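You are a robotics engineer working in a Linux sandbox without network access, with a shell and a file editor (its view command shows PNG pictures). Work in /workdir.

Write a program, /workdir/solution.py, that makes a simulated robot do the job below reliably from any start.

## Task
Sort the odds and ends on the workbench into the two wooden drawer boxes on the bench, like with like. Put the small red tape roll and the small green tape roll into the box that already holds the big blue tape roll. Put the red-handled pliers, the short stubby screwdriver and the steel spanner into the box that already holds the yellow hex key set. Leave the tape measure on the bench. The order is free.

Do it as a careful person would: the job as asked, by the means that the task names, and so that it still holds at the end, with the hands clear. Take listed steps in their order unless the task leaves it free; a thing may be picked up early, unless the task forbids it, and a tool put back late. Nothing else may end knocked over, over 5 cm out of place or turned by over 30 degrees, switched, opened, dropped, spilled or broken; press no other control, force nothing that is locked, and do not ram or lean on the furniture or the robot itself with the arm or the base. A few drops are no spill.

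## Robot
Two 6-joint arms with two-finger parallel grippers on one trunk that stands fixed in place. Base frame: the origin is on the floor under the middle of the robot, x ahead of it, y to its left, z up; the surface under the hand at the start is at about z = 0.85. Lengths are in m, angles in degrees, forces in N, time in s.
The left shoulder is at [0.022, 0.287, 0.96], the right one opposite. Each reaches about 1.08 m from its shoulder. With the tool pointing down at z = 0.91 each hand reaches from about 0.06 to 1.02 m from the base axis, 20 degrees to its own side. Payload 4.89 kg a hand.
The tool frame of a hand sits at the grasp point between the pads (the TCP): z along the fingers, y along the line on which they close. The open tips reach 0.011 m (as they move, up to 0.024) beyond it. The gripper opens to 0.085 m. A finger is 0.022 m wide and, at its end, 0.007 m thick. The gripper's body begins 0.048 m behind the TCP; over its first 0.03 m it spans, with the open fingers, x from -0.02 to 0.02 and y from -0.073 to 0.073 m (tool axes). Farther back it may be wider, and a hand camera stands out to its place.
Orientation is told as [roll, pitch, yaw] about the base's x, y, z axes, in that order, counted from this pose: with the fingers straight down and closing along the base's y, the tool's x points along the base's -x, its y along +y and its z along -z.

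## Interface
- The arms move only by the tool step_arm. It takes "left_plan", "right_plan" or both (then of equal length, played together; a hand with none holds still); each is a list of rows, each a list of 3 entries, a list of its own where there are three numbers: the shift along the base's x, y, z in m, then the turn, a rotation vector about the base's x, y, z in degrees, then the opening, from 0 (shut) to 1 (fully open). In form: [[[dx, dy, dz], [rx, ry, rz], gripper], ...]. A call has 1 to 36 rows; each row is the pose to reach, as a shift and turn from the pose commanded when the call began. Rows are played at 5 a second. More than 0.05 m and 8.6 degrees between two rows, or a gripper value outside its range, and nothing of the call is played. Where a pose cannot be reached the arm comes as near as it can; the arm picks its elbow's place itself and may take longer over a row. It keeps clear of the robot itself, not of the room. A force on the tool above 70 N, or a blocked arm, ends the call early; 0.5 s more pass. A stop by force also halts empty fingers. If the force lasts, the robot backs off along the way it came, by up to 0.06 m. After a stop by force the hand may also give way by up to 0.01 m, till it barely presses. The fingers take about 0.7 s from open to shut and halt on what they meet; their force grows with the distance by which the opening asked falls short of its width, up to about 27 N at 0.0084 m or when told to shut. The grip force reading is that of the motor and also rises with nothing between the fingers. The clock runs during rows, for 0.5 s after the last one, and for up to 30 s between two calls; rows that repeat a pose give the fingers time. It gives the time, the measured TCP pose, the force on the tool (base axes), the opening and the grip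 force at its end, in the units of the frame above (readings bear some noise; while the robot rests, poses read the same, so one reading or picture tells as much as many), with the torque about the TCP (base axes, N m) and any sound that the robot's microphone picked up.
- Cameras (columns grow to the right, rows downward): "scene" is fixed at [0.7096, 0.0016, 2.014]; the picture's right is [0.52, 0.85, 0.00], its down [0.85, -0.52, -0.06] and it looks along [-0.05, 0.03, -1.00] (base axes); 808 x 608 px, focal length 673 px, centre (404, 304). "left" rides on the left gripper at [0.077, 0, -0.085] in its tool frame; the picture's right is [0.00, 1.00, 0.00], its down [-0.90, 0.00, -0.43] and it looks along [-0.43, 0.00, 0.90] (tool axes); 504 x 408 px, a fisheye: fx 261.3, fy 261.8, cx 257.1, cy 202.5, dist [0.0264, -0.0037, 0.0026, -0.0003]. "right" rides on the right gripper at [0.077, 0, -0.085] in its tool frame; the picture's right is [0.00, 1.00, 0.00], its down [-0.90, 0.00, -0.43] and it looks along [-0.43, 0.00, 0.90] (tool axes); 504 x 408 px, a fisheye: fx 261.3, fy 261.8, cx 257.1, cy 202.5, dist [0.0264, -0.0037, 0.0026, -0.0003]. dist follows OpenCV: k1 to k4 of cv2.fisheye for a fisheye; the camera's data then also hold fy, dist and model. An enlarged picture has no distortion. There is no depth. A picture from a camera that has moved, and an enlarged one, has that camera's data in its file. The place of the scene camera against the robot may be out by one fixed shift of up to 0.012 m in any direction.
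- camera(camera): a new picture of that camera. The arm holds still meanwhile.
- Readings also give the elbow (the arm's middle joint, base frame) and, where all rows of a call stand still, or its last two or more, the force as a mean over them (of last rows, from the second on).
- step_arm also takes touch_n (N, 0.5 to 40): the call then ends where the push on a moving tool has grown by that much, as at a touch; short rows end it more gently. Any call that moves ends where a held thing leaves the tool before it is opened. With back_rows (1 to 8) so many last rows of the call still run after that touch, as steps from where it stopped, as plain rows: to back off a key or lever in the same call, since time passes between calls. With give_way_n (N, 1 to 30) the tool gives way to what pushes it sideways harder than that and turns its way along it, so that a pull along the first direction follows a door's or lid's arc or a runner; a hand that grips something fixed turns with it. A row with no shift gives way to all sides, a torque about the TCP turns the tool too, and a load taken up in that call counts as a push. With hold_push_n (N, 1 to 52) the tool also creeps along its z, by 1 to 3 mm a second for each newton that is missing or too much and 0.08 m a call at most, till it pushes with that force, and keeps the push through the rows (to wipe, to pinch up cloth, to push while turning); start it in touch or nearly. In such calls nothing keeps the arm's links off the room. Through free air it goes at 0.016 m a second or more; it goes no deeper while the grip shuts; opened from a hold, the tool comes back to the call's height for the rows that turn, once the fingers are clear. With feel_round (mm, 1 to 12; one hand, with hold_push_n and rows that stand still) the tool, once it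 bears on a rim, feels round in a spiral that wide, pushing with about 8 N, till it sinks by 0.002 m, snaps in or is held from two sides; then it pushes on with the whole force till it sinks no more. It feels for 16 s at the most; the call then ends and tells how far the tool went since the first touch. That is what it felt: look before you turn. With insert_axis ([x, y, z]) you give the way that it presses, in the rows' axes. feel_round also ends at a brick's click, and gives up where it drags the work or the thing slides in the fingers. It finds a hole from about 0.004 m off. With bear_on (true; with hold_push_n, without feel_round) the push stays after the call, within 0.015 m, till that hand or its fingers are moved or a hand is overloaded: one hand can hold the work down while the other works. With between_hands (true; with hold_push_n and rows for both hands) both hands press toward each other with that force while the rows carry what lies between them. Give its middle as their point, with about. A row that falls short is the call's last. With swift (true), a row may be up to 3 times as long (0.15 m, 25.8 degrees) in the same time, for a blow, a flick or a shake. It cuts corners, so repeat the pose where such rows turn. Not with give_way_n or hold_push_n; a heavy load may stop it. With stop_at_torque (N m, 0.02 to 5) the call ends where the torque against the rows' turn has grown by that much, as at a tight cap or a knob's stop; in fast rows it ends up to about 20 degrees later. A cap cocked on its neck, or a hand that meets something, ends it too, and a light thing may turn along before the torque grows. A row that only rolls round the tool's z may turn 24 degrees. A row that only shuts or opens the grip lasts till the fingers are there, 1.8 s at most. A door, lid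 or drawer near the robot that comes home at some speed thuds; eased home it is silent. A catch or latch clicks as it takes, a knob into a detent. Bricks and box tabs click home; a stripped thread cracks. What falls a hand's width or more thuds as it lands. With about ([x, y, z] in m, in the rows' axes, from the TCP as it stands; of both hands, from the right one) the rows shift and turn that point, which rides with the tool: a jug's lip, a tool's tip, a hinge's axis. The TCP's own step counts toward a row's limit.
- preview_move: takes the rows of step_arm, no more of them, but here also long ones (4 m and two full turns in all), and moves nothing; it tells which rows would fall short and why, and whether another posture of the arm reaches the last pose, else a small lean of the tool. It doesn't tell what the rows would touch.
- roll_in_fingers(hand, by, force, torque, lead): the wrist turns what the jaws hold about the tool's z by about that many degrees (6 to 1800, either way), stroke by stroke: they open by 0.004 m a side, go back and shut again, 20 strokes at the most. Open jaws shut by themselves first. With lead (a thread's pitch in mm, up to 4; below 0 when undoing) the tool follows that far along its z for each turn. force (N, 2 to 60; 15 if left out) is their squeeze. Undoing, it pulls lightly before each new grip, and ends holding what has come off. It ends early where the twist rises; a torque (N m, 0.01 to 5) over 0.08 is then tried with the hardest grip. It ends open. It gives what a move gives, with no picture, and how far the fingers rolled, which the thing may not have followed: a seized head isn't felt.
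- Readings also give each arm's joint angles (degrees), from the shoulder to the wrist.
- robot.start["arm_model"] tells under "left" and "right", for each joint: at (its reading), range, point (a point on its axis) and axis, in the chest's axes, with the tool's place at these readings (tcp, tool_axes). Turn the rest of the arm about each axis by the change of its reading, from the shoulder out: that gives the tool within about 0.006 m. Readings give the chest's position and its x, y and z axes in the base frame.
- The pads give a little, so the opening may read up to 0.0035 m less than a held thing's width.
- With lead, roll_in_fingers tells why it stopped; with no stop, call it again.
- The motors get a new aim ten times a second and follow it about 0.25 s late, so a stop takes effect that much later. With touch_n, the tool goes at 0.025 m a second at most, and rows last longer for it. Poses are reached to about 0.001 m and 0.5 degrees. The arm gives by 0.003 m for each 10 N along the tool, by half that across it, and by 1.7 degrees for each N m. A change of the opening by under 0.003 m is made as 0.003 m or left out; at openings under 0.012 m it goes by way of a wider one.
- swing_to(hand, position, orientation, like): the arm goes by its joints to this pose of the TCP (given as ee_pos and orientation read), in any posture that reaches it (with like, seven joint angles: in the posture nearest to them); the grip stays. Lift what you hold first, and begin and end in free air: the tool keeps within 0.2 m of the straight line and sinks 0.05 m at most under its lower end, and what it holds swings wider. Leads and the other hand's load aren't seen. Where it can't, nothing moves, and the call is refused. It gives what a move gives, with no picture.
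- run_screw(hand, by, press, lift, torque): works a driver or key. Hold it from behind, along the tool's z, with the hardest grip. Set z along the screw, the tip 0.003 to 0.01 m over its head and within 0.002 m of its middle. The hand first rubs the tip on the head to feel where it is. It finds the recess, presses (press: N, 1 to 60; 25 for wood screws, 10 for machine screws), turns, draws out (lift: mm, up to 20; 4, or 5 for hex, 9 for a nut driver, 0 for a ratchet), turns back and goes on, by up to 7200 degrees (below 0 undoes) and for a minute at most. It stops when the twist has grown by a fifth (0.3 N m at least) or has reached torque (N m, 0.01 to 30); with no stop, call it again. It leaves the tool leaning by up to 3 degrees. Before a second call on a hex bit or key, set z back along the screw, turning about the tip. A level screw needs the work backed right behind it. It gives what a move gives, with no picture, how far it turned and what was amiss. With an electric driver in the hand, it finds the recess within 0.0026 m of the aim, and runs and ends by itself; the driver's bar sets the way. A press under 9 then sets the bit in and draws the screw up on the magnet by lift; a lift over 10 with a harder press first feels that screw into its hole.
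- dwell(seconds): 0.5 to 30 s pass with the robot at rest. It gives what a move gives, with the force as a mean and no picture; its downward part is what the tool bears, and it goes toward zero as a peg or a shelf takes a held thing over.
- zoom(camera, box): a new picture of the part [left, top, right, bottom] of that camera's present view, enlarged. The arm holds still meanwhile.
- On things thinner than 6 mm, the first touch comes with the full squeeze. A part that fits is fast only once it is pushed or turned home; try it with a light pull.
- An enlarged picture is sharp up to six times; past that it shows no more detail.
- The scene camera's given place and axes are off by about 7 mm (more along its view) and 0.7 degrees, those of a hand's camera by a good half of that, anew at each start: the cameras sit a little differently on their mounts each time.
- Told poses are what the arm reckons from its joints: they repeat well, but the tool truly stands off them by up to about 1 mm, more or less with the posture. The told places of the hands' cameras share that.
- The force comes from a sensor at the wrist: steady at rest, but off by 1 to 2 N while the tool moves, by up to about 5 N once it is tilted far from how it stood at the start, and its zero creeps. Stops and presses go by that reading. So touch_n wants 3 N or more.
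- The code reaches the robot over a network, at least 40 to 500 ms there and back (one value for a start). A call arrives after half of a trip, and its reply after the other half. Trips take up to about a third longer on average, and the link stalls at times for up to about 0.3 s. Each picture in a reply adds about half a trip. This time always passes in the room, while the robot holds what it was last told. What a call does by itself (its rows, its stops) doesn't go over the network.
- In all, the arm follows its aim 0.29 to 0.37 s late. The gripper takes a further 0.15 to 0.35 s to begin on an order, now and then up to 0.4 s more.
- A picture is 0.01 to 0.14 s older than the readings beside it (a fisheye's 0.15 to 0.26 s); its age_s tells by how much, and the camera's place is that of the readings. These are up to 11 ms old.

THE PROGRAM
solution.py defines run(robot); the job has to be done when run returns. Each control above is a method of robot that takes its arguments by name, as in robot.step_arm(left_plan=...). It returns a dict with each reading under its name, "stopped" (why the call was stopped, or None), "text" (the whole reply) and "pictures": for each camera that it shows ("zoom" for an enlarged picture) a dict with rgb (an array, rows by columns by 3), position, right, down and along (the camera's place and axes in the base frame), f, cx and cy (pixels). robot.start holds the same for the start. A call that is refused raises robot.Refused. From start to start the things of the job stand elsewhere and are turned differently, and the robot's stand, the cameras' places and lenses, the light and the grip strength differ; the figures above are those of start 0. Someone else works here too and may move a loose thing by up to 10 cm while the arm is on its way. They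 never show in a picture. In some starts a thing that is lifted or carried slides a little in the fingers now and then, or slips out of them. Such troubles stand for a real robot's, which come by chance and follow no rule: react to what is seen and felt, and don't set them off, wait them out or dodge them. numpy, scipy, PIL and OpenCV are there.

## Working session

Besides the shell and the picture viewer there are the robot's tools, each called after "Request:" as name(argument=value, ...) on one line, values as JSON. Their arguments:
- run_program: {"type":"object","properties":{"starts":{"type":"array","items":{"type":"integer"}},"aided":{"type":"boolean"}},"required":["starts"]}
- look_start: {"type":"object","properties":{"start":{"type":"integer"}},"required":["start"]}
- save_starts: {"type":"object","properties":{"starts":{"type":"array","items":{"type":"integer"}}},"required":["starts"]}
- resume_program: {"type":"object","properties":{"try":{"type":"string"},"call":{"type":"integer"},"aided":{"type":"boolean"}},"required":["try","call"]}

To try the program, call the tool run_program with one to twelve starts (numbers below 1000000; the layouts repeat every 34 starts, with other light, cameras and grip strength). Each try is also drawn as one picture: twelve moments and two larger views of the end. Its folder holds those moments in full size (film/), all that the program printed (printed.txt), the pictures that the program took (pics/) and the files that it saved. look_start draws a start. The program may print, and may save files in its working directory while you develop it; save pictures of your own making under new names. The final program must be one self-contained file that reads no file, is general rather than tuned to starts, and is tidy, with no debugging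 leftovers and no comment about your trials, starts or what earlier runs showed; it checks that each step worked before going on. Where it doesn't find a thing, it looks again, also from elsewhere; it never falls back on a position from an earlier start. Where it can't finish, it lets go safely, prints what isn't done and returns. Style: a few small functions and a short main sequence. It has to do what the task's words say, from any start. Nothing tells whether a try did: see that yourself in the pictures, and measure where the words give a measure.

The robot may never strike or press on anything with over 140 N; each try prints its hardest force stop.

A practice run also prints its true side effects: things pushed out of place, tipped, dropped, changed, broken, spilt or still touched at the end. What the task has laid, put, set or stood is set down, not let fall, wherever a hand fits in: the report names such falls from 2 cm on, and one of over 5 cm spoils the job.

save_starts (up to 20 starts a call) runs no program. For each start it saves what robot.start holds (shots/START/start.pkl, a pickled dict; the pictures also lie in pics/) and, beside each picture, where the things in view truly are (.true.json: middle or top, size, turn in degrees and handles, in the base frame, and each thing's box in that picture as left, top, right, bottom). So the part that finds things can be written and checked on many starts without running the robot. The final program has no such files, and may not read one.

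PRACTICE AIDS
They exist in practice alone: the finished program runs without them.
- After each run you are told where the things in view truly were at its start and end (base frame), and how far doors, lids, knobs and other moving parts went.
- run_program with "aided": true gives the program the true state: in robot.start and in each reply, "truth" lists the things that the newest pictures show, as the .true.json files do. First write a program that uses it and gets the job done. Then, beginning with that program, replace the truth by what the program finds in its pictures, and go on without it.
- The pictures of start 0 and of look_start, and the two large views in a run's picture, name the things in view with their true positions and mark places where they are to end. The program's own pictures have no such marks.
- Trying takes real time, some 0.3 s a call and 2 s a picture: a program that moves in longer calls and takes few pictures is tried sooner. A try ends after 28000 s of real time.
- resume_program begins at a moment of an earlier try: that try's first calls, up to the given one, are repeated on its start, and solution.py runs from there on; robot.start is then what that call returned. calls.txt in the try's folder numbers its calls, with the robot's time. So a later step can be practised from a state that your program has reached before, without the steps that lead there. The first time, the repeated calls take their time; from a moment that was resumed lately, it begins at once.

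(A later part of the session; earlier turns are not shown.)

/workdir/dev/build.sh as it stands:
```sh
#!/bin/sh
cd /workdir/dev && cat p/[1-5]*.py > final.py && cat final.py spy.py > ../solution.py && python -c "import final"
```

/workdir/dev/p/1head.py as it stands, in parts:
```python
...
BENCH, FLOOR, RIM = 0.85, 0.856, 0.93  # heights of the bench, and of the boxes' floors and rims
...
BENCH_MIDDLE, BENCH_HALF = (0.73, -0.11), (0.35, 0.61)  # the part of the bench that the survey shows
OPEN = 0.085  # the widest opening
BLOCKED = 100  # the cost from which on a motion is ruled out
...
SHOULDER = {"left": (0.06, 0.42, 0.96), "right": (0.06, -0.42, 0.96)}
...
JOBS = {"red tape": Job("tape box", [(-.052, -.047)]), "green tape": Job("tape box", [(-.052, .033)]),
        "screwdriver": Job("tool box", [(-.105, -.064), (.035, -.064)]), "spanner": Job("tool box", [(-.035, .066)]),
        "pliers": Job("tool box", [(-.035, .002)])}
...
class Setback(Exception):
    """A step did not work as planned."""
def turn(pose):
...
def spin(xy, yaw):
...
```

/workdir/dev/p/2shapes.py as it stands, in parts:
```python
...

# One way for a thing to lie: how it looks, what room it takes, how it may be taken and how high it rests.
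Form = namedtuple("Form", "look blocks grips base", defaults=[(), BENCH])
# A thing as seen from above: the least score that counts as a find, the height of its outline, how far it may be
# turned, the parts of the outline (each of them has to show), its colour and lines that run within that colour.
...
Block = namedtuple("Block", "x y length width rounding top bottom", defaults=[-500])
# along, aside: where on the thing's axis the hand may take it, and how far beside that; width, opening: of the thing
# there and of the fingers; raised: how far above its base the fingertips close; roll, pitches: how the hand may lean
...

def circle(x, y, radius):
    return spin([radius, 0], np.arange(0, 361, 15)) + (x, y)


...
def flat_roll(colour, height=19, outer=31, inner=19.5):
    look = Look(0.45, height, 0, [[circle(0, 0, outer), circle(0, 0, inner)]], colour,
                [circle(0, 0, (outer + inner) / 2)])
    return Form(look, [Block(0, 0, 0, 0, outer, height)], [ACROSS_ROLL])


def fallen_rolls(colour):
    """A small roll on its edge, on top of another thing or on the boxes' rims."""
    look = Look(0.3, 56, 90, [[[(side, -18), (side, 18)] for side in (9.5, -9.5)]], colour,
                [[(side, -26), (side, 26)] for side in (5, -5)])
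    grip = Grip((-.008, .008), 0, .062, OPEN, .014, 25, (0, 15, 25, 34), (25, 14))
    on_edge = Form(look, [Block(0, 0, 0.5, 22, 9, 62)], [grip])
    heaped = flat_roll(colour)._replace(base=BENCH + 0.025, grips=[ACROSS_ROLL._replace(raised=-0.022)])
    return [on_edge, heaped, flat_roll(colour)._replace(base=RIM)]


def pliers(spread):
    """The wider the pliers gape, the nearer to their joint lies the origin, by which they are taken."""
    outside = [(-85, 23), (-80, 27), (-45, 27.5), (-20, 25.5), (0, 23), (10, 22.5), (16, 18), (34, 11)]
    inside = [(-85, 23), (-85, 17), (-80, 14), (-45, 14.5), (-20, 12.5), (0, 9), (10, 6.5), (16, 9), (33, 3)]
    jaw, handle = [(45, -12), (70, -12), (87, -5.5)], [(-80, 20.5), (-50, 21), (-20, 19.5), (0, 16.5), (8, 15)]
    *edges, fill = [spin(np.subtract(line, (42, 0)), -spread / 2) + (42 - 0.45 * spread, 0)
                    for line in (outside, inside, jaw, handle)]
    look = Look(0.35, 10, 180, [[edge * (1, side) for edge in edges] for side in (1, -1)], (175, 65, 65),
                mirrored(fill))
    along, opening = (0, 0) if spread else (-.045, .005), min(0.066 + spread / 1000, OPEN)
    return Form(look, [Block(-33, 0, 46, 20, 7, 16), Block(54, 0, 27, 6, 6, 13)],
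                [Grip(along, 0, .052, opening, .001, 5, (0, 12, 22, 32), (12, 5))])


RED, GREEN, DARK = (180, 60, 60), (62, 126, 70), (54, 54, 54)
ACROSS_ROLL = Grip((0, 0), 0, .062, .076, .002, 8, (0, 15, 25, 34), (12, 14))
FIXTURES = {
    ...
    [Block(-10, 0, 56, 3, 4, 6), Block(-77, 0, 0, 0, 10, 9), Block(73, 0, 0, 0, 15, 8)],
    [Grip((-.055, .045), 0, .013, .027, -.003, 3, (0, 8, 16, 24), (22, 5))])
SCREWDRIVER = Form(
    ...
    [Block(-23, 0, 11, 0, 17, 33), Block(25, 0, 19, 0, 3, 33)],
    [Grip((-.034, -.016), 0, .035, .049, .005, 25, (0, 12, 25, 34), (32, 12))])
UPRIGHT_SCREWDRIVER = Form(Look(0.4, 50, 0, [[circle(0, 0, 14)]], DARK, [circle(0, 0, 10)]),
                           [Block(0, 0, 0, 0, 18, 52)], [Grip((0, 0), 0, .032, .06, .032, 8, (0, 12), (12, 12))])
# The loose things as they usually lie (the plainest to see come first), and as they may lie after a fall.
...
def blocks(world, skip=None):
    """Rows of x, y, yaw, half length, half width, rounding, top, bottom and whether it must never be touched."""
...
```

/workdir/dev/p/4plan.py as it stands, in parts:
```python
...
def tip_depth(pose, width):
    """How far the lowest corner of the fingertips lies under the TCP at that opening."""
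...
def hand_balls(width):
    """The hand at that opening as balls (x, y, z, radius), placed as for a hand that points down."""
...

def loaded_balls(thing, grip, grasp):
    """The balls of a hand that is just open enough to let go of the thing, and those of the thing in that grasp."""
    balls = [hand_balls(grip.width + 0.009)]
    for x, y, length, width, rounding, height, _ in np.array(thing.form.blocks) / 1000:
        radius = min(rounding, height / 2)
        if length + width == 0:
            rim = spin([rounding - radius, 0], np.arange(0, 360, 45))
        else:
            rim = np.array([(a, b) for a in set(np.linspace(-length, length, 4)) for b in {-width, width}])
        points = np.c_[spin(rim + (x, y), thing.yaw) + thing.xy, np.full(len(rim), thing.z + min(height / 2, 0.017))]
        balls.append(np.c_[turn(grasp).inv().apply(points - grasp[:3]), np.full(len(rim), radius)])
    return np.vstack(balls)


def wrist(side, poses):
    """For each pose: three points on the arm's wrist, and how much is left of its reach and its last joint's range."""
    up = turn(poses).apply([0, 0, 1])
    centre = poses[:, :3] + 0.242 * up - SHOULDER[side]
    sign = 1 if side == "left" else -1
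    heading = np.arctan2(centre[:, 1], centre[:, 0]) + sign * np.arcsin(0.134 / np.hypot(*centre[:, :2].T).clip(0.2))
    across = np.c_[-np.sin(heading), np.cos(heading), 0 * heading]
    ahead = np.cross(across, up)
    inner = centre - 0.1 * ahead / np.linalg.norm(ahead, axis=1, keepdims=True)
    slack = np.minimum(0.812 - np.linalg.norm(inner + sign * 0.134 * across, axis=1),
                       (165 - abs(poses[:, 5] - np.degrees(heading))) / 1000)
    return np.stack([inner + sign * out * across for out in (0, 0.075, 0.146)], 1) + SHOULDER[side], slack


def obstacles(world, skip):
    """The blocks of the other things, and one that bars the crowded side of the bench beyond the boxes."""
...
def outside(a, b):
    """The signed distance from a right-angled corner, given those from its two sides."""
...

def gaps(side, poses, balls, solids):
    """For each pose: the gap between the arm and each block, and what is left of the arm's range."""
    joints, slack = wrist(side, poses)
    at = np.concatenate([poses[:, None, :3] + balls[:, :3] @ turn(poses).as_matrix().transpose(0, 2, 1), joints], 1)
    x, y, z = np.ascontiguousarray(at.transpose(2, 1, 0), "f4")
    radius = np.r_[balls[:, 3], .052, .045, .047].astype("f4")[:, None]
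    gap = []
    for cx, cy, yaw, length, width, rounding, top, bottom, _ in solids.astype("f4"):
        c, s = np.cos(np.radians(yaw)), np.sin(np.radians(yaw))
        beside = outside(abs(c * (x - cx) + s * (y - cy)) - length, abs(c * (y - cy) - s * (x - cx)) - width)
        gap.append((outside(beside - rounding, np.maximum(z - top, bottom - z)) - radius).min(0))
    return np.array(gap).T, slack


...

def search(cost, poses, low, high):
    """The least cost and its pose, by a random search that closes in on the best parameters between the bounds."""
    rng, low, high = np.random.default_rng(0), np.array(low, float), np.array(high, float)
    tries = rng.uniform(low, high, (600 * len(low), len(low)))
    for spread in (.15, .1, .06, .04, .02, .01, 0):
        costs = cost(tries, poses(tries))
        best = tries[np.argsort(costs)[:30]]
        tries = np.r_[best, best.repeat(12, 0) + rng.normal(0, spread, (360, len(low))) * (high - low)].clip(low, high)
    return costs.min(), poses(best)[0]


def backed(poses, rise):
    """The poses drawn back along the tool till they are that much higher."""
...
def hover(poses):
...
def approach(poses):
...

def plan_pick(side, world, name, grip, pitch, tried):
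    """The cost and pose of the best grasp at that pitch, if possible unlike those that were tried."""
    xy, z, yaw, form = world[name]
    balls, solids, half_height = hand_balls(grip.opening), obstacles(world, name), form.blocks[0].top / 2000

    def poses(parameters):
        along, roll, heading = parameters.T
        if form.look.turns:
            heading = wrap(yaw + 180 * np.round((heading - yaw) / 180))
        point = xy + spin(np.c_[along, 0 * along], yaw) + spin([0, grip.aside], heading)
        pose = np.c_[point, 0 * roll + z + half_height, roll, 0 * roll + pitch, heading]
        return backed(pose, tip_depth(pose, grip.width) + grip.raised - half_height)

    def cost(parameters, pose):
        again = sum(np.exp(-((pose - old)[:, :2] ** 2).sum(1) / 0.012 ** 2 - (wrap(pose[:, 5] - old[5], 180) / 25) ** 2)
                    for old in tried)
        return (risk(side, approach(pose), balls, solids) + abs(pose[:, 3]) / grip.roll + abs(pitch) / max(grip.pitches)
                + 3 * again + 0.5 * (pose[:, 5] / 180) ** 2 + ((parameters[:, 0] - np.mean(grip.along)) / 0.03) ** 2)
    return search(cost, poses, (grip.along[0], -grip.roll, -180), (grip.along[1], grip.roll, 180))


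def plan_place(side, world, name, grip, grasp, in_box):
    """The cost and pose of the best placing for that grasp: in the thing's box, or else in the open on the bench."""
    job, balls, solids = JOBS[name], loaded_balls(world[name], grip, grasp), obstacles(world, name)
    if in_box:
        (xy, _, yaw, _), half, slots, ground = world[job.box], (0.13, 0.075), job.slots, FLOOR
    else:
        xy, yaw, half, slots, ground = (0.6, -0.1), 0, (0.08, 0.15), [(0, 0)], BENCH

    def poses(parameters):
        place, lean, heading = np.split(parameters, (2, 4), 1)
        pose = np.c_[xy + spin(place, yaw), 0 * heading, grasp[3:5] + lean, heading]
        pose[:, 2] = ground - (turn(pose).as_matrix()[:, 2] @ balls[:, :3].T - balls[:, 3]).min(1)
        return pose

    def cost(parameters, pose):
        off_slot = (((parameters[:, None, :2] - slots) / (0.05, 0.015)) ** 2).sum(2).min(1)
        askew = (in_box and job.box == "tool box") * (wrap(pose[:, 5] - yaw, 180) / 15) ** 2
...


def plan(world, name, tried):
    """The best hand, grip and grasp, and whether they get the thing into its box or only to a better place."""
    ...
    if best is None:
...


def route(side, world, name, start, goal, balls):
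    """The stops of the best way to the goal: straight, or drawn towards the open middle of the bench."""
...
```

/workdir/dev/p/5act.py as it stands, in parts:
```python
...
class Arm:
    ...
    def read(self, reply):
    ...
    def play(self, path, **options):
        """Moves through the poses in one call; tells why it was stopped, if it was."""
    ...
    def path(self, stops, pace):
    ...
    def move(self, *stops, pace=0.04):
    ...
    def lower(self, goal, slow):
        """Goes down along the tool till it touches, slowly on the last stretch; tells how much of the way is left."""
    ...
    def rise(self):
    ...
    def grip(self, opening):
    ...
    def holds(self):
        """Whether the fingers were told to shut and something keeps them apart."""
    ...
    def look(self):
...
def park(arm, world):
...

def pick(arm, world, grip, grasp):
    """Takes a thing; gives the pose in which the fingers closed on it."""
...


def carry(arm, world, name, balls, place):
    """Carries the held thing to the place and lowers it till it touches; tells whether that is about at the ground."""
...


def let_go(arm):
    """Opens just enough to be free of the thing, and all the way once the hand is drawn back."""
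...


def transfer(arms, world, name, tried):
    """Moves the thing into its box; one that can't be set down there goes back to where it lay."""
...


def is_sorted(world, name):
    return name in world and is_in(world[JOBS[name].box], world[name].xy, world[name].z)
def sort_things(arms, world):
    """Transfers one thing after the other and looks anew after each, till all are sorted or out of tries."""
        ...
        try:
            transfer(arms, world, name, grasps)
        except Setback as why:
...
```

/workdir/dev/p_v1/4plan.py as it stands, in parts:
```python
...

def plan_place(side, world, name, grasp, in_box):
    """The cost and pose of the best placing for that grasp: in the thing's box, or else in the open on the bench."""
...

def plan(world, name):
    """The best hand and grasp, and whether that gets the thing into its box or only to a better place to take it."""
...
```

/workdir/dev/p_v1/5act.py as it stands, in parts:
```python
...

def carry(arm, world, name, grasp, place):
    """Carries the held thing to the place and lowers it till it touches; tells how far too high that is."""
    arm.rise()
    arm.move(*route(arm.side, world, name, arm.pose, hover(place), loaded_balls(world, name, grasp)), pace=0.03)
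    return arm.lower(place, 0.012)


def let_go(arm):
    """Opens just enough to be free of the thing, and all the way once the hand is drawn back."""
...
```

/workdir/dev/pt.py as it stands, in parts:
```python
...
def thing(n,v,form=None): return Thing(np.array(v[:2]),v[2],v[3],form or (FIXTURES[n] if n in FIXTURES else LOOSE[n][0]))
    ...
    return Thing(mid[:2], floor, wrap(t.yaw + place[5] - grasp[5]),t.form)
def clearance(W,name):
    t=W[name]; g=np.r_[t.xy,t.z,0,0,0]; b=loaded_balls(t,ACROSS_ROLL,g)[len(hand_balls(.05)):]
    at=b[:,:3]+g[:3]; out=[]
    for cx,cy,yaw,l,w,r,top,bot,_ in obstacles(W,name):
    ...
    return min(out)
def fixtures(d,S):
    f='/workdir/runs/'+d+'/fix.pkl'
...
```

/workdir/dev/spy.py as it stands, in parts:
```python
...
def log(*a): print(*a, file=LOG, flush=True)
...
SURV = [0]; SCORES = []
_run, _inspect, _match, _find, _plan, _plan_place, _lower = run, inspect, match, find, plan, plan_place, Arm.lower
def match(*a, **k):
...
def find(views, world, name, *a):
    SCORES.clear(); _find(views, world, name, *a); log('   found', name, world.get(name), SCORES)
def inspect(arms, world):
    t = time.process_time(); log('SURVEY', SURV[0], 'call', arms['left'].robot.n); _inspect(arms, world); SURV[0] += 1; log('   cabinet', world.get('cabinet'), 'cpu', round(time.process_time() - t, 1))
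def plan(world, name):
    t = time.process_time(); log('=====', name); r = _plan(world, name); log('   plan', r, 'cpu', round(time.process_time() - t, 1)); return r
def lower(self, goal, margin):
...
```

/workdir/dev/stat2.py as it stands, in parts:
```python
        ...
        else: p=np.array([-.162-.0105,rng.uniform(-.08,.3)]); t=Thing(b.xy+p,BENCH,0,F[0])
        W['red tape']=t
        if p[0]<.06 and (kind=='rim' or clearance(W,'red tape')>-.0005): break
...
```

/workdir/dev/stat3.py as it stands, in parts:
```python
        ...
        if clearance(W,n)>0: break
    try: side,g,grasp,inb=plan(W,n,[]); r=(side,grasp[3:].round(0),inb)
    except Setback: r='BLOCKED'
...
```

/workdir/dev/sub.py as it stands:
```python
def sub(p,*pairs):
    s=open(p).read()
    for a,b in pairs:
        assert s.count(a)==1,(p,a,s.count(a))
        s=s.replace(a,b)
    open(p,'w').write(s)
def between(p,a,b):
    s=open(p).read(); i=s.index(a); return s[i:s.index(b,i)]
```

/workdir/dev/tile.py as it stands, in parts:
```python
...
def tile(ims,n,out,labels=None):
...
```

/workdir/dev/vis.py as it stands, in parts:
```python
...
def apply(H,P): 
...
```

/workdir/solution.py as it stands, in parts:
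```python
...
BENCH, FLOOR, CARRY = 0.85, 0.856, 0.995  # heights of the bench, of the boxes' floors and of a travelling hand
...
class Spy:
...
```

```bash
cd /workdir/dev; python - <<'E'
from sub import *
p='p/2shapes.py'
sub(p,('"look blocks grips base", defaults=[(), BENCH]','"look blocks grip base", defaults=[None, BENCH]'),
(between(p,'# along, aside','def circle'),'''# along: where on its axis the thing may be taken; width, opening: of the thing there and of the fingers; raised: how
# far above its base the fingertips close; roll, pitches: how the hand may lean as it takes the thing; lean: by how
# much the hand's roll and pitch may change till it sets the thing down
Grip = namedtuple("Grip", "along width opening raised roll pitches lean")


'''),
('[ACROSS_ROLL])','ROLL_GRIP)'),
(between(p,'    grip = Grip((-.008','    return [on_edge'),'''    on_edge = Form(look, [Block(0, 0, 0.5, 22, 9, 62)],
                   Grip((-.008, .008), .062, OPEN, .014, 25, (0, 15, 25, 34), (25, 14)))
    heaped = flat_roll(colour)._replace(base=BENCH + 0.025, grip=ROLL_GRIP._replace(raised=-0.022))
'''),
('''[Block(-33, 0, 46, 20, 7, 16), Block(54, 0, 27, 6, 6, 13)],
                [Grip(along, 0, .052, opening, .001, 5, (0, 12, 22, 32), (12, 5))])''','''[Block(54, 0, 27, 6, 6, 13), Block(-33, 0, 46, 20, 7, 16)],
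                Grip(along, .052, opening, .001, 5, (0, 12, 22, 32), (12, 5)))'''),
('ACROSS_ROLL = Grip((0, 0), 0, ','ROLL_GRIP = Grip((0, 0), '),
('[Grip((-.055, .045), 0, .013, .027, -.003, 3, (0, 8, 16, 24), (22, 5))]','Grip((-.055, .045), .013, .027, -.003, 3, (0, 8, 16, 24), (22, 5))'),
('[Grip((-.034, -.016), 0, .035, .049, .005, 25, (0, 12, 25, 34), (32, 12))]','Grip((-.034, -.016), .035, .049, .005, 25, (0, 12, 25, 34), (32, 12))'),
('[Grip((0, 0), 0, .032, .06, .032, 8, (0, 12), (12, 12))]','Grip((0, 0), .032, .06, .032, 8, (0, 12), (12, 12))'),
('what room it takes,','what room it takes (its most solid block first),'),
('''how it may be taken and how high it rests.
''','''how it may be taken
# and how high it rests.
'''))
p='p/4plan.py'
sub(p,(between(p,'def loaded_balls','def wrist'),'''def thing_balls(thing):
    """The lower part of the thing as balls (x, y, z, radius), where it lies."""
    balls = []
    for x, y, length, width, rounding, height, _ in np.array(thing.form.blocks) / 1000:
        radius = min(rounding, height / 2)
        if length == 0:
            rim = spin([rounding - radius, 0], np.arange(0, 360, 45))
        else:
            rim = np.array([(a, b) for a in np.linspace(-length, length, 4) for b in {-width, width}])
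        balls += [(*xy, thing.z + min(height / 2, 0.017), radius) for xy in spin(rim + (x, y), thing.yaw) + thing.xy]
    return np.array(balls)


def loaded_balls(thing, grasp):
    """The balls of a hand that is just open enough to let go of the thing, and those of the thing in that grasp."""
    balls = thing_balls(thing)
    balls[:, :3] = turn(grasp).inv().apply(balls[:, :3] - grasp[:3])
    return np.r_[hand_balls(thing.form.grip.width + 0.009), balls]


'''),
(between(p,'def gaps','def search'),'''def gaps(centres, radii, solids):
    """For each set of balls, the gap between them and each block."""
    x, y, z = np.ascontiguousarray(centres.transpose(2, 1, 0), "f4")
    gap, radii = [], radii.astype("f4")[:, None]
    for cx, cy, yaw, length, width, rounding, top, bottom, _ in solids.astype("f4"):
        c, s = np.cos(np.radians(yaw)), np.sin(np.radians(yaw))
        beside = outside(abs(c * (x - cx) + s * (y - cy)) - length, abs(c * (y - cy) - s * (x - cx)) - width)
        gap.append((outside(beside - rounding, np.maximum(z - top, bottom - z)) - radii).min(0))
    return np.array(gap).T


def risk(side, paths, balls, solids):
    """A cost for each path that grows as it comes near a block or the end of the arm's range."""
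    poses = paths.reshape(-1, 6)
    joints, slack = wrist(side, poses)
    hand = poses[:, None, :3] + balls[:, :3] @ turn(poses).as_matrix().transpose(0, 2, 1)
    gap = gaps(np.concatenate([hand, joints], 1), np.r_[balls[:, 3], .052, .045, .047], solids)
    gap, slack = gap.reshape(*paths.shape[:2], -1).min(1), slack.reshape(paths.shape[:2]).min(1)
    hard = solids[:, -1] > 0
    least = np.minimum(gap[:, hard].min(1) - 0.004, slack)
    return (((1 - gap / np.where(hard, 0.02, 0.012)).clip(0) ** 2) @ np.where(hard, 6, 1.5)
            + (1 - slack / 0.01).clip(0, 1) ** 2 + (least < 0) * (BLOCKED - 1000 * least))


'''),
('def plan_pick(side, world, name, grip, pitch, tried):','def plan_pick(side, world, name, pitch, tried):'),
('''    balls, solids, half_height = hand_balls(grip.opening), obstacles(world, name), form.blocks[0].top / 2000
''','''    grip, half_height = form.grip, form.blocks[0].top / 2000
    balls, solids = hand_balls(grip.opening), obstacles(world, name)
'''),
('''        point = xy + spin(np.c_[along, 0 * along], yaw) + spin([0, grip.aside], heading)
        pose = np.c_[point, 0 * roll + z + half_height, roll, 0 * roll + pitch, heading]
''','''        pose = np.c_[xy + np.outer(along, spin([1, 0], yaw)), 0 * roll + z + half_height, roll, 0 * roll + pitch, heading]
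'''),
('def plan_place(side, world, name, grip, grasp, in_box):','def plan_place(side, world, name, grasp, in_box):'),
('''    job, balls, solids = JOBS[name], loaded_balls(world[name], grip, grasp), obstacles(world, name)
''','''    job, grip = JOBS[name], world[name].form.grip
    balls, solids = loaded_balls(world[name], grasp), obstacles(world, name)
'''),
(between(p,'def plan(','def route'),'''def plan_transfer(world, name, tried):
    """The best hand and grasp, if any, and whether they get the thing into its box or only to a better place."""
    least, best = BLOCKED, None
    for pitch, sign, side in itertools.product(world[name].form.grip.pitches, (1, -1), SHOULDER):
        price, grasp = plan_pick(side, world, name, sign * pitch, tried)
        for in_box, detour in ((True, 0), (False, 8)):
            if price + detour < least:
                total = price + detour + plan_place(side, world, name, grasp, in_box)[0]
                if total < least:
                    least, best = total, (side, grasp, in_box)
    return best


def plan_drag(side, world, name):
    """The cost and the two ends of the best stroke by which shut fingertips on the thing draw it into the open."""
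    xy, z, yaw, form = world[name]
    block, body, solids = form.blocks[0], thing_balls(world[name]), obstacles(world, name)
    point = *xy + spin(block[:2], yaw) / 1000, z + block.top / 1000

    def poses(parameters):
        pose = np.c_[np.tile(point, (len(parameters), 1)), parameters[:, :3]]
        first = backed(pose, tip_depth(pose, 0))
        return np.stack([first, first + np.pad(spin([0.05, 0], parameters[:, 3]), ((0, 0), (0, 4)))], 1)

    def cost(parameters, stroke):
        shift = stroke[:, 1:, :3] - stroke[:, :1, :3]
        room = sum(gaps(body[:, :3] + share * shift, body[:, 3], solids).min(1).clip(None, 0.05) for share in (.3, .6, 1))
        return (sum(risk(side, approach(stroke[:, end]), hand_balls(0), solids) for end in (0, 1)) - 100 * room
                + 20 * np.linalg.norm(stroke[:, 1, :2] - BENCH_MIDDLE, axis=1) + ((parameters[:, :3] / (15, 20, 250)) ** 2).sum(1))
    return search(cost, poses, (-20, -35, -170, -180), (20, 35, 170, 180))


'''))
p='p/5act.py'
sub(p,(between(p,'def pick','def carry'),'''def clear_for(arms, world, side):
    """Parks the other arm, and gives this one."""
    for arm in arms.values():
        if arm.side != side:
            park(arm, world)
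    return arms[side]


def reach(arm, world, pose, opening):
    arm.move(*route(arm.side, world, None, arm.pose, hover(pose), hand_balls(OPEN)))
    arm.grip(opening)


def pick(arm, world, grip, grasp):
    """Takes a thing; gives the pose in which the fingers closed on it."""
    reach(arm, world, grasp, grip.opening)
    if arm.lower(grasp, 0.009) > 0.004 - min(grip.raised, 0):
        raise Setback("the fingers did not get down beside it")
    arm.grip(0)
    if abs(arm.width - grip.width) > 0.008:
        raise Setback("the fingers did not close on it")
    return arm.pose


'''),
(between(p,'def carry','def let_go'),'''def carry(arm, world, name, grasp, place):
    """Carries the held thing to the place and lowers it till it touches; tells whether that is about at the ground."""
    arm.rise()
    arm.move(*route(arm.side, world, name, arm.pose, hover(place), loaded_balls(world[name], grasp)), pace=0.03)
    return arm.lower(backed(place, -0.012), 0.024) < 0.03


'''),
(between(p,'def transfer','def is_sorted'),'''def transfer(arm, world, name, grasp, in_box):
    """Moves the thing to its place; one that can't be set down there goes back to where it lay."""
    try:
        grasp = pick(arm, world, world[name].form.grip, grasp)
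        try:
            price, place = plan_place(arm.side, world, name, grasp, in_box)
            if price >= BLOCKED or not carry(arm, world, name, grasp, place):
                raise Setback("it could not be set down")
        except Setback:
            if arm.holds():
                carry(arm, world, name, grasp, grasp)
            raise
    finally:
        let_go(arm)


def drag(arms, world, name):
    """Draws a thing that the fingers can't get round a little way into the open."""
    plans = {side: plan_drag(side, world, name) for side in arms}
    side = min(plans, key=lambda side: plans[side][0])
    price, (first, last) = plans[side]
    if price >= BLOCKED - 20:
        raise Setback("there is no room for a hand to get at it")
    arm = clear_for(arms, world, side)
    try:
        reach(arm, world, first, 0)
        if arm.lower(backed(first, -0.022), 0.03) > 0.04:
            raise Setback("the fingers did not get down to it")
        arm.play(arm.path([arm.pose + last - first], 0.004), hold_push_n=5)
    finally:
        arm.rise()
        arm.grip(OPEN)


def advance(arms, world, name, tried):
    """Gets the thing into its box, or else one step nearer to that."""
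    best = plan_transfer(world, name, tried)
    if best is None:
        return drag(arms, world, name)
    side, grasp, in_box = best
    tried.append(grasp)
    transfer(clear_for(arms, world, side), world, name, grasp, in_box)


'''),
('transfer(arms, world, name, grasps)','advance(arms, world, name, grasps)'))
sub('pt.py',(between('pt.py','def clearance','def fixtures'),'''def clearance(W,name):
    b=thing_balls(W[name]); return gaps(b[None,:,:3],b[:,3],obstacles(W,name)).min()
'''))
for f in ('stat2.py','stat3.py'):
    s=open(f).read(); i=s.index('    try: side'); j=s.index('    print(',i); n="'red tape'" if f=='stat2.py' else 'n'
    s=s[:i]+f'''    r=plan_transfer(W,{n},[])
    if r: r=(r[0],r[1][3:].round(0),r[2])
    else:
        P=[(*plan_drag(s,W,{n}),s) for s in SHOULDER]; c,(a,b_),s=min(P,key=lambda p:p[0]); r=('DRAG',s,round(c,1),a[3:].round(0),(b_-a)[:2])
'''+s[j:]
    open(f,'w').write(s)
sub('spy.py',('_plan, _plan_place, _lower = run, inspect, match, find, plan, plan_place, Arm.lower','_plan, _drag, _lower = run, inspect, match, find, plan_transfer, plan_drag, Arm.lower'),
("log('   found', name, world.get(name), SCORES)","t = world.get(name); log('   found', name, t and np.r_[t.xy, t.z, t.yaw, t.form.look.height], SCORES)"),
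("world.get('cabinet')","world.get('cabinet', ())[:3]"),
("def plan(world, name):","def plan_drag(*a):\n    r = _drag(*a); log('   drag', a[0], round(r[0], 1), *r[1]); return r\ndef plan_transfer(world, name, tried):"),("_plan(world, name)","_plan(world, name, tried)"))
E
./build.sh; python stat2.py 1 32 > o1.txt 2>&1 & python stat3.py 2 24 > o2.txt 2>&1; wait; sort o1.txt o2.txt | sed 's/array//g; s/  */ /g; s/np.float64//' | grep -v '^rim'
```

```text
edge 10 [-0.025 0.008] -85 ('right', ([ -0., 0., -85.]), True)
edge 11 [-0.071 0.041] 90 ('left', ([ -8., 15., -90.]), True)
edge 15 [-0.072 -0.037] -77 ('right', ([ -9., 0., -77.]), True)
edge 16 [-0.086 -0.064] 64 ('left', ([-5., 34., 64.]), True)
edge 3 [ 0.008 -0.006] 0 ('right', ([-7., 0., 0.]), True)
edge 7 [-0.083 -0.037] 90 ('left', ([14., 15., 90.]), True)
edge 7 [-0.09 -0.016] 90 ('left', ([21., 15., 90.]), True)
edge 8 [-0.061 -0.044] 25 ('left', ([-25., 15., 25.]), True)
flat 11 [-0.122 0.026] 0 ('left', ([ 8., 25., -17.]), True)
flat 12 [ 0.013 -0.046] 0 ('left', ([ 0., 15., 106.]), True)
flat 14 [-0.115 0.019] 0 ('right', ([ 8., 25., -17.]), True)
flat 15 [-0.014 -0.055] 0 ('left', ([ 0., 15., 88.]), True)
flat 2 [-0.055 0.029] 0 ('left', ([ 0., 15., -57.]), True)
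flat 5 [0.044 0.033] 0 ('left', ([ -8., 34., -153.]), True)
flat 6 [0.003 0.002] 0 ('right', ([ 0., 15., -68.]), True)
flat 9 [-0.023 0.049] 0 ('left', ([ 0., 15., -79.]), True)
front 12 [-0.173 0.019] 0 ('left', ([ 9., -15., 0.]), True)
front 12 [-0.173 -0.077] 0 ('left', ([ 24., -15., 0.]), True)
front 16 [-0.173 0.081] 0 ('left', ([ 21., -25., 0.]), True)
front 16 [-0.173 -0.017] 0 ('left', ([ -4., -15., 0.]), True)
front 5 [-0.173 0.025] 0 ('left', ([ 13., -15., 0.]), True)
front 5 [-0.173 -0.031] 0 ('left', ([ -6., -15., 0.]), True)
front 7 [-0.173 0.05 ] 0 ('left', ([ 24., -15., 0.]), True)
front 9 [-0.173 0.035] 0 ('left', ([ 23., -15., 0.]), True)
pliers 0.032 -0.085 178 clear 0.003 ('DRAG', 'right', (-9.1), ([ -1., 11., -87.]), ([ 0.011, -0.049]))
pliers 0.035 -0.106 1 clear 0.006 ('DRAG', 'right', (-10.4), ([ 0., 6., -89.]), ([-0.001, -0.05 ]))
pliers 0.037 -0.158 169 clear 0.007 ('DRAG', 'right', (-8.5), ([0., 2., 2.]), ([ 0.005, -0.05 ]))
pliers 0.039 -0.161 169 clear 0.010 ('DRAG', 'left', (-6.8), ([-0., 2., 2.]), ([-0.007, -0.049]))
pliers 0.049 -0.028 6 clear 0.020 ('DRAG', 'right', (-11.6), ([ 1., 2., -81.]), ([-0.008, -0.049]))
pliers 0.051 -0.047 161 clear 0.011 ('right', ([ 5., 0., -19.]), True)
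pliers 0.059 -0.045 -160 clear 0.007 ('left', ([ -5., 22., -160.]), True)
pliers 0.083 -0.178 28 clear 0.031 ('left', ([ 0., 0., 28.]), True)
screwdriver 0.006 -0.199 -23 clear 0.016 ('left', ([ 0., 0., -23.]), True)
screwdriver 0.022 -0.080 172 clear 0.006 ('DRAG', 'left', (-8.9), ([ 1., -10., 91.]), ([-0.001, -0.05 ]))
screwdriver 0.026 -0.155 -171 clear 0.002 ('DRAG', 'right', (-6.5), ([ -3., 16., -90.]), ([ 0.01 , -0.049]))
screwdriver 0.034 -0.164 -46 clear 0.008 ('left', ([ 25., -34., -46.]), True)
screwdriver 0.043 -0.034 166 clear 0.028 ('right', ([ 23., 12., -14.]), True)
screwdriver 0.047 -0.163 156 clear 0.033 ('right', ([-12., -12., 156.]), True)
screwdriver 0.078 -0.061 -38 clear 0.040 ('left', ([ 7., 0., -38.]), True)
screwdriver 0.084 -0.136 -176 clear 0.060 ('left', ([0., 0., 4.]), True)
spanner 0.046 -0.148 9 clear 0.019 ('left', ([ 0., -8., 9.]), True)
spanner 0.047 -0.060 4 clear 0.027 ('DRAG', 'right', (-13.9), ([ -0., -0., -80.]), ([ 0.015, -0.048]))
spanner 0.051 -0.071 176 clear 0.029 ('DRAG', 'right', (-13.1), ([ -1., 2., -72.]), ([ 0.017, -0.047]))
spanner 0.057 -0.163 5 clear 0.034 ('right', ([0., 0., 5.]), True)
spanner 0.061 -0.197 177 clear 0.054 ('right', ([ 0., 0., -3.]), True)
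spanner 0.079 -0.033 142 clear 0.017 ('right', ([ 0., 0., -38.]), True)
spanner 0.080 -0.077 -179 clear 0.064 ('right', ([0., 0., 1.]), True)
spanner 0.087 -0.095 169 clear 0.056 ('right', ([ -0., 0., -11.]), True)
```

```bash
cd /workdir/dev; python - <<'E'
from sub import *
p='p/4plan.py'
sub(p,(between(p,'        shift = stroke','    return search(cost, poses, (-20'),'''        shift = stroke[:, 1:, :3] - stroke[:, :1, :3]
        room = [gaps(body[:, :3] + share * shift, body[:, 3], solids).min(1) for share in (.3, .6, 1)]
        return (sum(risk(side, approach(stroke[:, end]), hand_balls(0), solids) for end in (0, 1))
                + 100 * (0.05 - np.array(room)).clip(0).sum(0) + ((parameters[:, :3] / (15, 20, 250)) ** 2).sum(1)
                + 20 * np.linalg.norm(stroke[:, 1, :2] - BENCH_MIDDLE, axis=1))
'''))
sub('p/5act.py',('BLOCKED - 20','BLOCKED'))
E
cat > drop.py <<'E'

# ---- DEV: lets things go in awkward places, to practise recovery
def landed(robot):
    for t in robot.robot.camera(camera='scene').get('truth', []):
        if t['name'] in ('insulating tape', 'pliers', 'spanner', 'stubby screwdriver', 'tape measure'): log('   TRUE', t['name'], t['centre'], t['yaw'], 'tilt', t['tilt'], t['foot_top_z'], t['size'])
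    robot.n += 1
_inspect2 = inspect
def run(robot):
    global inspect
    robot = Spy(robot); arms, world = {side: Arm(robot, side) for side in SHOULDER}, {}
    rng = np.random.default_rng(int(abs(robot.start['pictures']['scene']['rgb'].sum())))
    inspect(arms, world); box = world['tool box'].xy
    for name in [str(rng.choice(['screwdriver', 'spanner', 'pliers'])), 'green tape', 'red tape']:
        try:
            side, grasp, in_box = plan_transfer(world, name, []); arm = clear_for(arms, world, side)
            try:
                grasp = pick(arm, world, world[name].form.grip, grasp); arm.rise()
                if name.endswith('tape'):
                    xy = box + (rng.uniform(-.12, .02), rng.choice([-.085, -.105, .075, .11]) + rng.normal(0, .006)); yaw = np.clip(grasp[5], -90, 90); z = CARRY
                else:
                    xy = box + (rng.uniform(-.1, -.04), -.102 - {'screwdriver': .024, 'spanner': .028, 'pliers': .036}[name]); yaw = 0; z = .96
                goal = np.array([*xy, CARRY, grasp[3], grasp[4], yaw])
                arm.move(*route(side, world, name, arm.pose, goal, loaded_balls(world[name], grasp)), pace=0.03)
                if z < CARRY: arm.lower(backed(goal, z - CARRY), 0.002)
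                let_go(arm); log('DROPPED', name, arm.pose); world.pop(name)
            finally: let_go(arm)
        except (Setback, KeyError, TypeError) as why: log('nodrop', name, why)
    def inspect(arms, world):
        for arm in arms.values(): park(arm, world)
        landed(robot); _inspect2(arms, world)
    sort_things(arms, world)
    for arm in arms.values(): park(arm, world)
    print([n for n in JOBS if not is_sorted(world, n)])
E
./build.sh; cat drop.py >> ../solution.py; python -c "import sys; sys.path.insert(0,'/workdir'); import solution"; rm -f log.txt views.pkl
```

```text
(no output)
```

Request:
run_program(starts=[34,36,37,40,44,45,46,52], aided=true)

```text
start 34: the program ran to its end; ended at 1604 s after 771 calls; force stops 0; side effects: spanner was dropped, not set down; spanner was let fall 8 cm into its place; picture: runs/013_start34/film.png
truly, at the start (base frame, m): insulating tape middle [0.513, -0.092, 0.859], turned -43.0 degrees; drawer box middle [0.781, 0.344, 0.89], turned -90.0 degrees; insulating tape middle [0.7, -0.232, 0.859], turned -82.0 degrees; pliers middle [0.549, -0.237, 0.858], turned 121.0 degrees; drawer box middle [0.783, 0.128, 0.89], turned -89.0 degrees; stubby screwdriver middle [0.809, -0.393, 0.866], turned 9.0 degrees; spanner middle [0.825, -0.256, 0.854], turned -72.0 degrees; tape measure middle [0.69, -0.34, 0.883], turned -90.0 degrees; hex key set middle [0.883, 0.128, 0.87], turned -90.0 degrees
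truly, at the end (base frame, m): insulating tape middle [0.733, 0.307, 0.865], turned -101.0 degrees; drawer box middle [0.781, 0.344, 0.89], turned -90.0 degrees; insulating tape middle [0.723, 0.383, 0.865], turned 40.0 degrees; pliers middle [0.738, 0.138, 0.864], turned 179.0 degrees; drawer box middle [0.783, 0.128, 0.89], turned -89.0 degrees; stubby screwdriver middle [0.708, 0.078, 0.872], turned -5.0 degrees; spanner middle [0.756, 0.001, 0.854], turned 1.0 degrees; drawer front middle [0.423, 0.594, 0.955], turned -90.0 degrees; drawer front middle [0.403, 0.602, 0.955], turned -90.0 degrees; drawer front middle [0.527, 0.592, 0.942], turned -90.0 degrees; drawer front middle [0.584, 0.592, 0.958], turned -90.0 degrees; cabinet door middle [0.713, 0.59, 1.035], turned -90.0 degrees
spanner: the right hand fell short of its goal
['spanner']

start 36: the program crashed; ended at 407 s after 175 calls; force stops 0; side effects: insulating tape was dropped, not set down; insulating tape was let fall 9 cm into its place; picture: runs/013_start36/film.png
truly, at the start (base frame, m): insulating tape middle [0.497, -0.064, 0.859], turned 99.0 degrees; drawer box middle [0.731, 0.344, 0.89], turned -90.0 degrees; insulating tape middle [0.511, 0.077, 0.859], turned 123.0 degrees; pliers middle [0.508, -0.31, 0.858], turned 105.0 degrees; drawer box middle [0.733, 0.128, 0.89], turned -89.0 degrees; stubby screwdriver middle [0.691, -0.27, 0.866], turned 94.0 degrees; spanner middle [0.639, -0.151, 0.854], turned 170.0 degrees; tape measure middle [0.64, -0.34, 0.883], turned -90.0 degrees; hex key set middle [0.833, 0.128, 0.87], turned -90.0 degrees; masking tape middle [0.811, 0.344, 0.868], turned -90.0 degrees
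truly, at the end (base frame, m): insulating tape middle [0.687, 0.307, 0.865], turned -175.0 degrees; drawer box middle [0.731, 0.344, 0.89], turned -90.0 degrees; insulating tape middle [0.509, 0.247, 0.859], turned 169.0 degrees; pliers middle [0.508, -0.31, 0.858], turned 105.0 degrees; drawer box middle [0.733, 0.128, 0.89], turned -89.0 degrees; stubby screwdriver middle [0.847, -0.077, 0.859], turned 64.0 degrees; spanner middle [0.639, -0.151, 0.854], turned 170.0 degrees; drawer front middle [0.373, 0.594, 0.955], turned -90.0 degrees; drawer front middle [0.353, 0.602, 0.955], turned -90.0 degrees; hex key set middle [0.833, 0.128, 0.87], turned -90.0 degrees; masking tape middle [0.811, 0.344, 0.868], turned -90.0 degrees; drawer front middle [0.477, 0.592, 0.942], turned -90.0 degrees; drawer front middle [0.534, 0.592, 0.958], turned -90.0 degrees; cabinet door middle [0.663, 0.59, 1.035], turned -90.0 degrees; cabinet door middle [0.682, 0.596, 1.036], turned -90.0 degrees
green tape: the right hand fell short of its goal
Traceback (most recent call last):
  File "solution.py", line 865, in run
    sort_things(arms, world)
    ~~~~~~~~~~~^^^^^^^^^^^^^
  File "solution.py", line 777, in sort_things
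    inspect(arms, world)
    ~~~~~~~^^^^^^^^^^^^^
  File "solution.py", line 863, in inspect
    for arm in arms.values(): park(arm, world)
                              ~~~~^^^^^^^^^^^^
  File "solution.py", line 656, in park
    arm.rise()
    ~~~~~~~~^^
  File "solution.py", line 637, in rise
    self.move(hover(self.pose), pace=0.015)
    ~~~~~~~~~^^^^^^^^^^^^^^^^^^^^^^^^^^^^^^
  File "solution.py", line 626, in move
    raise Setback(stopped or f"the {self.side} hand fell short of its goal")
<run_path>.Setback: the right hand fell short of its goal

start 37: the program ran to its end; ended at 1110 s after 467 calls; force stops 0; side effects: none; picture: runs/013_start37/film.png
truly, at the start (base frame, m): insulating tape middle [0.497, -0.166, 0.859], turned -119.0 degrees; drawer box middle [0.731, 0.294, 0.89], turned -90.0 degrees; insulating tape middle [0.65, -0.101, 0.859], turned -144.0 degrees; pliers middle [0.495, -0.321, 0.858], turned 84.0 degrees; drawer box middle [0.733, 0.078, 0.89], turned -89.0 degrees; stubby screwdriver middle [0.617, -0.204, 0.866], turned 45.0 degrees; spanner middle [0.734, -0.262, 0.854], turned -88.0 degrees; tape measure middle [0.64, -0.39, 0.883], turned -90.0 degrees
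truly, at the end (base frame, m): insulating tape middle [0.672, 0.253, 0.865], turned -30.0 degrees; drawer box middle [0.731, 0.294, 0.89], turned -90.0 degrees; insulating tape middle [0.68, 0.331, 0.865], turned -81.0 degrees; pliers middle [0.704, 0.085, 0.864], turned -179.0 degrees; drawer box middle [0.733, 0.078, 0.89], turned -89.0 degrees; stubby screwdriver middle [0.645, 0.03, 0.87], turned -7.0 degrees; spanner middle [0.703, 0.133, 0.86], turned 2.0 degrees; drawer front middle [0.373, 0.544, 0.955], turned -90.0 degrees; drawer front middle [0.353, 0.552, 0.955], turned -90.0 degrees; drawer front middle [0.476, 0.542, 0.942], turned -90.0 degrees; drawer front middle [0.534, 0.542, 0.958], turned -90.0 degrees; cabinet door middle [0.663, 0.54, 1.035], turned -90.0 degrees; cabinet door middle [0.682, 0.546, 1.036], turned -90.0 degrees; tape measure middle [0.64, -0.39, 0.883], turned -90.0 degrees
screwdriver: stopped in row 8 (right hand): the held thing left the tool; the commanded pose is now the measured one
spanner: stopped in row 10 (right hand): the held thing left the tool; the commanded pose is now the measured one
[]

start 40: the program ran to its end; ended at 1062 s after 495 calls; force stops 0; side effects: none; picture: runs/013_start40/film.png
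truly, at the start (base frame, m): insulating tape middle [0.559, -0.244, 0.859], turned -5.0 degrees; drawer box middle [0.781, 0.294, 0.89], turned -90.0 degrees; insulating tape middle [0.516, -0.061, 0.859], turned 61.0 degrees; pliers middle [0.594, -0.412, 0.858], turned 106.0 degrees; drawer box middle [0.783, 0.078, 0.89], turned -89.0 degrees; stubby screwdriver middle [0.686, -0.204, 0.866], turned -57.0 degrees; spanner middle [0.807, -0.328, 0.854], turned 104.0 degrees; tape measure middle [0.69, -0.39, 0.883], turned -90.0 degrees; hex key set middle [0.883, 0.078, 0.87], turned -90.0 degrees
truly, at the end (base frame, m): insulating tape middle [0.719, 0.263, 0.865], turned -48.0 degrees; drawer box middle [0.781, 0.294, 0.89], turned -90.0 degrees; insulating tape middle [0.733, 0.335, 0.865], turned -115.0 degrees; pliers middle [0.744, 0.086, 0.864], turned -173.0 degrees; drawer box middle [0.783, 0.078, 0.89], turned -89.0 degrees; stubby screwdriver middle [0.792, 0.03, 0.866], turned -171.0 degrees; spanner middle [0.748, 0.133, 0.86], turned -177.0 degrees; drawer front middle [0.423, 0.544, 0.955], turned -90.0 degrees; drawer front middle [0.403, 0.552, 0.955], turned -90.0 degrees; drawer front middle [0.527, 0.542, 0.942], turned -90.0 degrees; drawer front middle [0.584, 0.542, 0.958], turned -90.0 degrees; cabinet door middle [0.713, 0.54, 1.035], turned -90.0 degrees; cabinet door middle [0.732, 0.546, 1.036], turned -90.0 degrees
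spanner: stopped in row 5 (right hand): the held thing left the tool; the commanded pose is now the measured one
[]

start 44: the program ran to its end; ended at 1046 s after 417 calls; force stops 0; side effects: none; picture: runs/013_start44/film.png
truly, at the start (base frame, m): insulating tape middle [0.572, 0.086, 0.859], turned 93.0 degrees; drawer box middle [0.781, 0.294, 0.89], turned -90.0 degrees; insulating tape middle [0.756, -0.184, 0.859], turned -106.0 degrees; pliers middle [0.589, -0.521, 0.858], turned 18.0 degrees; drawer box middle [0.783, 0.078, 0.89], turned -89.0 degrees; stubby screwdriver middle [0.556, -0.39, 0.866], turned -35.0 degrees; spanner middle [0.744, -0.382, 0.854], turned 96.0 degrees; tape measure middle [0.69, -0.39, 0.883], turned -90.0 degrees
truly, at the end (base frame, m): insulating tape middle [0.728, 0.264, 0.865], turned -105.0 degrees; drawer box middle [0.781, 0.294, 0.89], turned -90.0 degrees; insulating tape middle [0.726, 0.337, 0.865], turned 169.0 degrees; pliers middle [0.757, 0.075, 0.864], turned -2.0 degrees; drawer box middle [0.783, 0.078, 0.89], turned -89.0 degrees; stubby screwdriver middle [0.712, 0.025, 0.872], turned -9.0 degrees; spanner middle [0.735, 0.134, 0.86], turned 2.0 degrees; drawer front middle [0.423, 0.544, 0.955], turned -90.0 degrees; drawer front middle [0.403, 0.552, 0.955], turned -90.0 degrees; drawer front middle [0.526, 0.542, 0.942], turned -90.0 degrees; drawer front middle [0.584, 0.542, 0.958], turned -90.0 degrees; cabinet door middle [0.713, 0.54, 1.035], turned -90.0 degrees; cabinet door middle [0.732, 0.546, 1.036], turned -90.0 degrees
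truly, parts that move: fixings drawer slides from 0 (shut) to 360 (open) mm: 0 at the start, 0 to 0 on the way, 0 at the end
[]

start 45: the program ran to its end; ended at 1240 s after 570 calls; force stops 0; side effects: none; picture: runs/013_start45/film.png
truly, at the start (base frame, m): insulating tape middle [0.547, 0.054, 0.859], turned 138.0 degrees; drawer box middle [0.781, 0.344, 0.89], turned -90.0 degrees; insulating tape middle [0.704, -0.067, 0.859], turned -142.0 degrees; pliers middle [0.599, -0.406, 0.858], turned 78.0 degrees; drawer box middle [0.783, 0.128, 0.89], turned -89.0 degrees; stubby screwdriver middle [0.567, -0.156, 0.866], turned 98.0 degrees; spanner middle [0.797, -0.349, 0.854], turned -107.0 degrees; tape measure middle [0.69, -0.34, 0.883], turned -90.0 degrees
truly, at the end (base frame, m): insulating tape middle [0.738, 0.308, 0.865], turned 65.0 degrees; drawer box middle [0.781, 0.344, 0.89], turned -90.0 degrees; insulating tape middle [0.72, 0.384, 0.887], turned 14.0 degrees; pliers middle [0.756, 0.148, 0.864], turned 6.0 degrees; drawer box middle [0.783, 0.128, 0.89], turned -89.0 degrees; stubby screwdriver middle [0.703, 0.078, 0.873], turned 5.0 degrees; spanner middle [0.734, 0.178, 0.86], turned -173.0 degrees; drawer front middle [0.423, 0.594, 0.955], turned -90.0 degrees; drawer front middle [0.403, 0.602, 0.955], turned -90.0 degrees; drawer front middle [0.527, 0.592, 0.942], turned -90.0 degrees; drawer front middle [0.584, 0.592, 0.958], turned -90.0 degrees; cabinet door middle [0.713, 0.59, 1.035], turned -90.0 degrees
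spanner: stopped in row 7 (right hand): the held thing left the tool; the commanded pose is now the measured one
pliers: stopped in row 14 (right hand): the held thing left the tool; the commanded pose is now the measured one
pliers: stopped in row 5 (right hand): the held thing left the tool; the commanded pose is now the measured one
[]

start 46: the program ran to its end; ended at 953 s after 370 calls; force stops 0; side effects: insulating tape was dropped, not set down; insulating tape was let fall 10 cm into its place; picture: runs/013_start46/film.png
truly, at the start (base frame, m): insulating tape middle [0.545, 0.155, 0.859], turned 115.0 degrees; drawer box middle [0.781, 0.344, 0.89], turned -90.0 degrees; insulating tape middle [0.938, -0.052, 0.859], turned 60.0 degrees; pliers middle [0.558, -0.379, 0.858], turned 138.0 degrees; drawer box middle [0.783, 0.128, 0.89], turned -89.0 degrees; stubby screwdriver middle [0.584, -0.216, 0.866], turned -127.0 degrees; spanner middle [0.761, -0.245, 0.854], turned -78.0 degrees; tape measure middle [0.69, -0.34, 0.883], turned -90.0 degrees
truly, at the end (base frame, m): insulating tape middle [0.707, 0.311, 0.865], turned 59.0 degrees; drawer box middle [0.781, 0.344, 0.89], turned -90.0 degrees; insulating tape middle [0.783, 0.284, 0.865], turned 153.0 degrees; pliers middle [0.74, 0.145, 0.864], turned -175.0 degrees; drawer box middle [0.783, 0.128, 0.89], turned -89.0 degrees; stubby screwdriver middle [0.796, 0.089, 0.865], turned -176.0 degrees; spanner middle [0.757, 0.185, 0.86], turned 3.0 degrees; drawer front middle [0.423, 0.594, 0.955], turned -90.0 degrees; drawer front middle [0.403, 0.602, 0.955], turned -90.0 degrees; drawer front middle [0.526, 0.592, 0.942], turned -90.0 degrees;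 drawer front middle [0.584, 0.592, 0.958], turned -90.0 degrees; cabinet door middle [0.713, 0.59, 1.035], turned -90.0 degrees
spanner: stopped in row 6 (right hand): the held thing left the tool; the commanded pose is now the measured one
[]

start 52: the program ran to its end; ended at 1812 s after 699 calls; force stops 0; side effects: pliers was dropped, not set down; pliers was let fall 6 cm into its place; picture: runs/013_start52/film.png
truly, at the start (base frame, m): insulating tape middle [0.506, 0.094, 0.859], turned 1.0 degrees; drawer box middle [0.781, 0.294, 0.89], turned -90.0 degrees; insulating tape middle [0.528, 0.0, 0.859], turned -94.0 degrees; pliers middle [0.554, -0.447, 0.858], turned 178.0 degrees; drawer box middle [0.783, 0.078, 0.89], turned -89.0 degrees; stubby screwdriver middle [0.807, -0.278, 0.866], turned 68.0 degrees; spanner middle [0.602, -0.249, 0.854], turned -78.0 degrees; tape measure middle [0.69, -0.39, 0.883], turned -90.0 degrees
truly, at the end (base frame, m): insulating tape middle [0.722, 0.26, 0.865], turned -51.0 degrees; drawer box middle [0.781, 0.294, 0.89], turned -90.0 degrees; insulating tape middle [0.739, 0.336, 0.865], turned -142.0 degrees; pliers middle [0.701, -0.046, 0.858], turned -179.0 degrees; drawer box middle [0.783, 0.078, 0.89], turned -89.0 degrees; stubby screwdriver middle [0.709, 0.023, 0.872], turned -1.0 degrees; spanner middle [0.754, 0.132, 0.86], turned 1.0 degrees; drawer front middle [0.423, 0.544, 0.955], turned -90.0 degrees; drawer front middle [0.403, 0.552, 0.955], turned -90.0 degrees; drawer front middle [0.527, 0.542, 0.942], turned -90.0 degrees; drawer front middle [0.584, 0.542, 0.958], turned -90.0 degrees; cabinet door middle [0.713, 0.54, 1.035], turned -90.0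 degrees; cabinet door middle [0.732, 0.546, 1.036], turned -90.0 degrees
['pliers']
```

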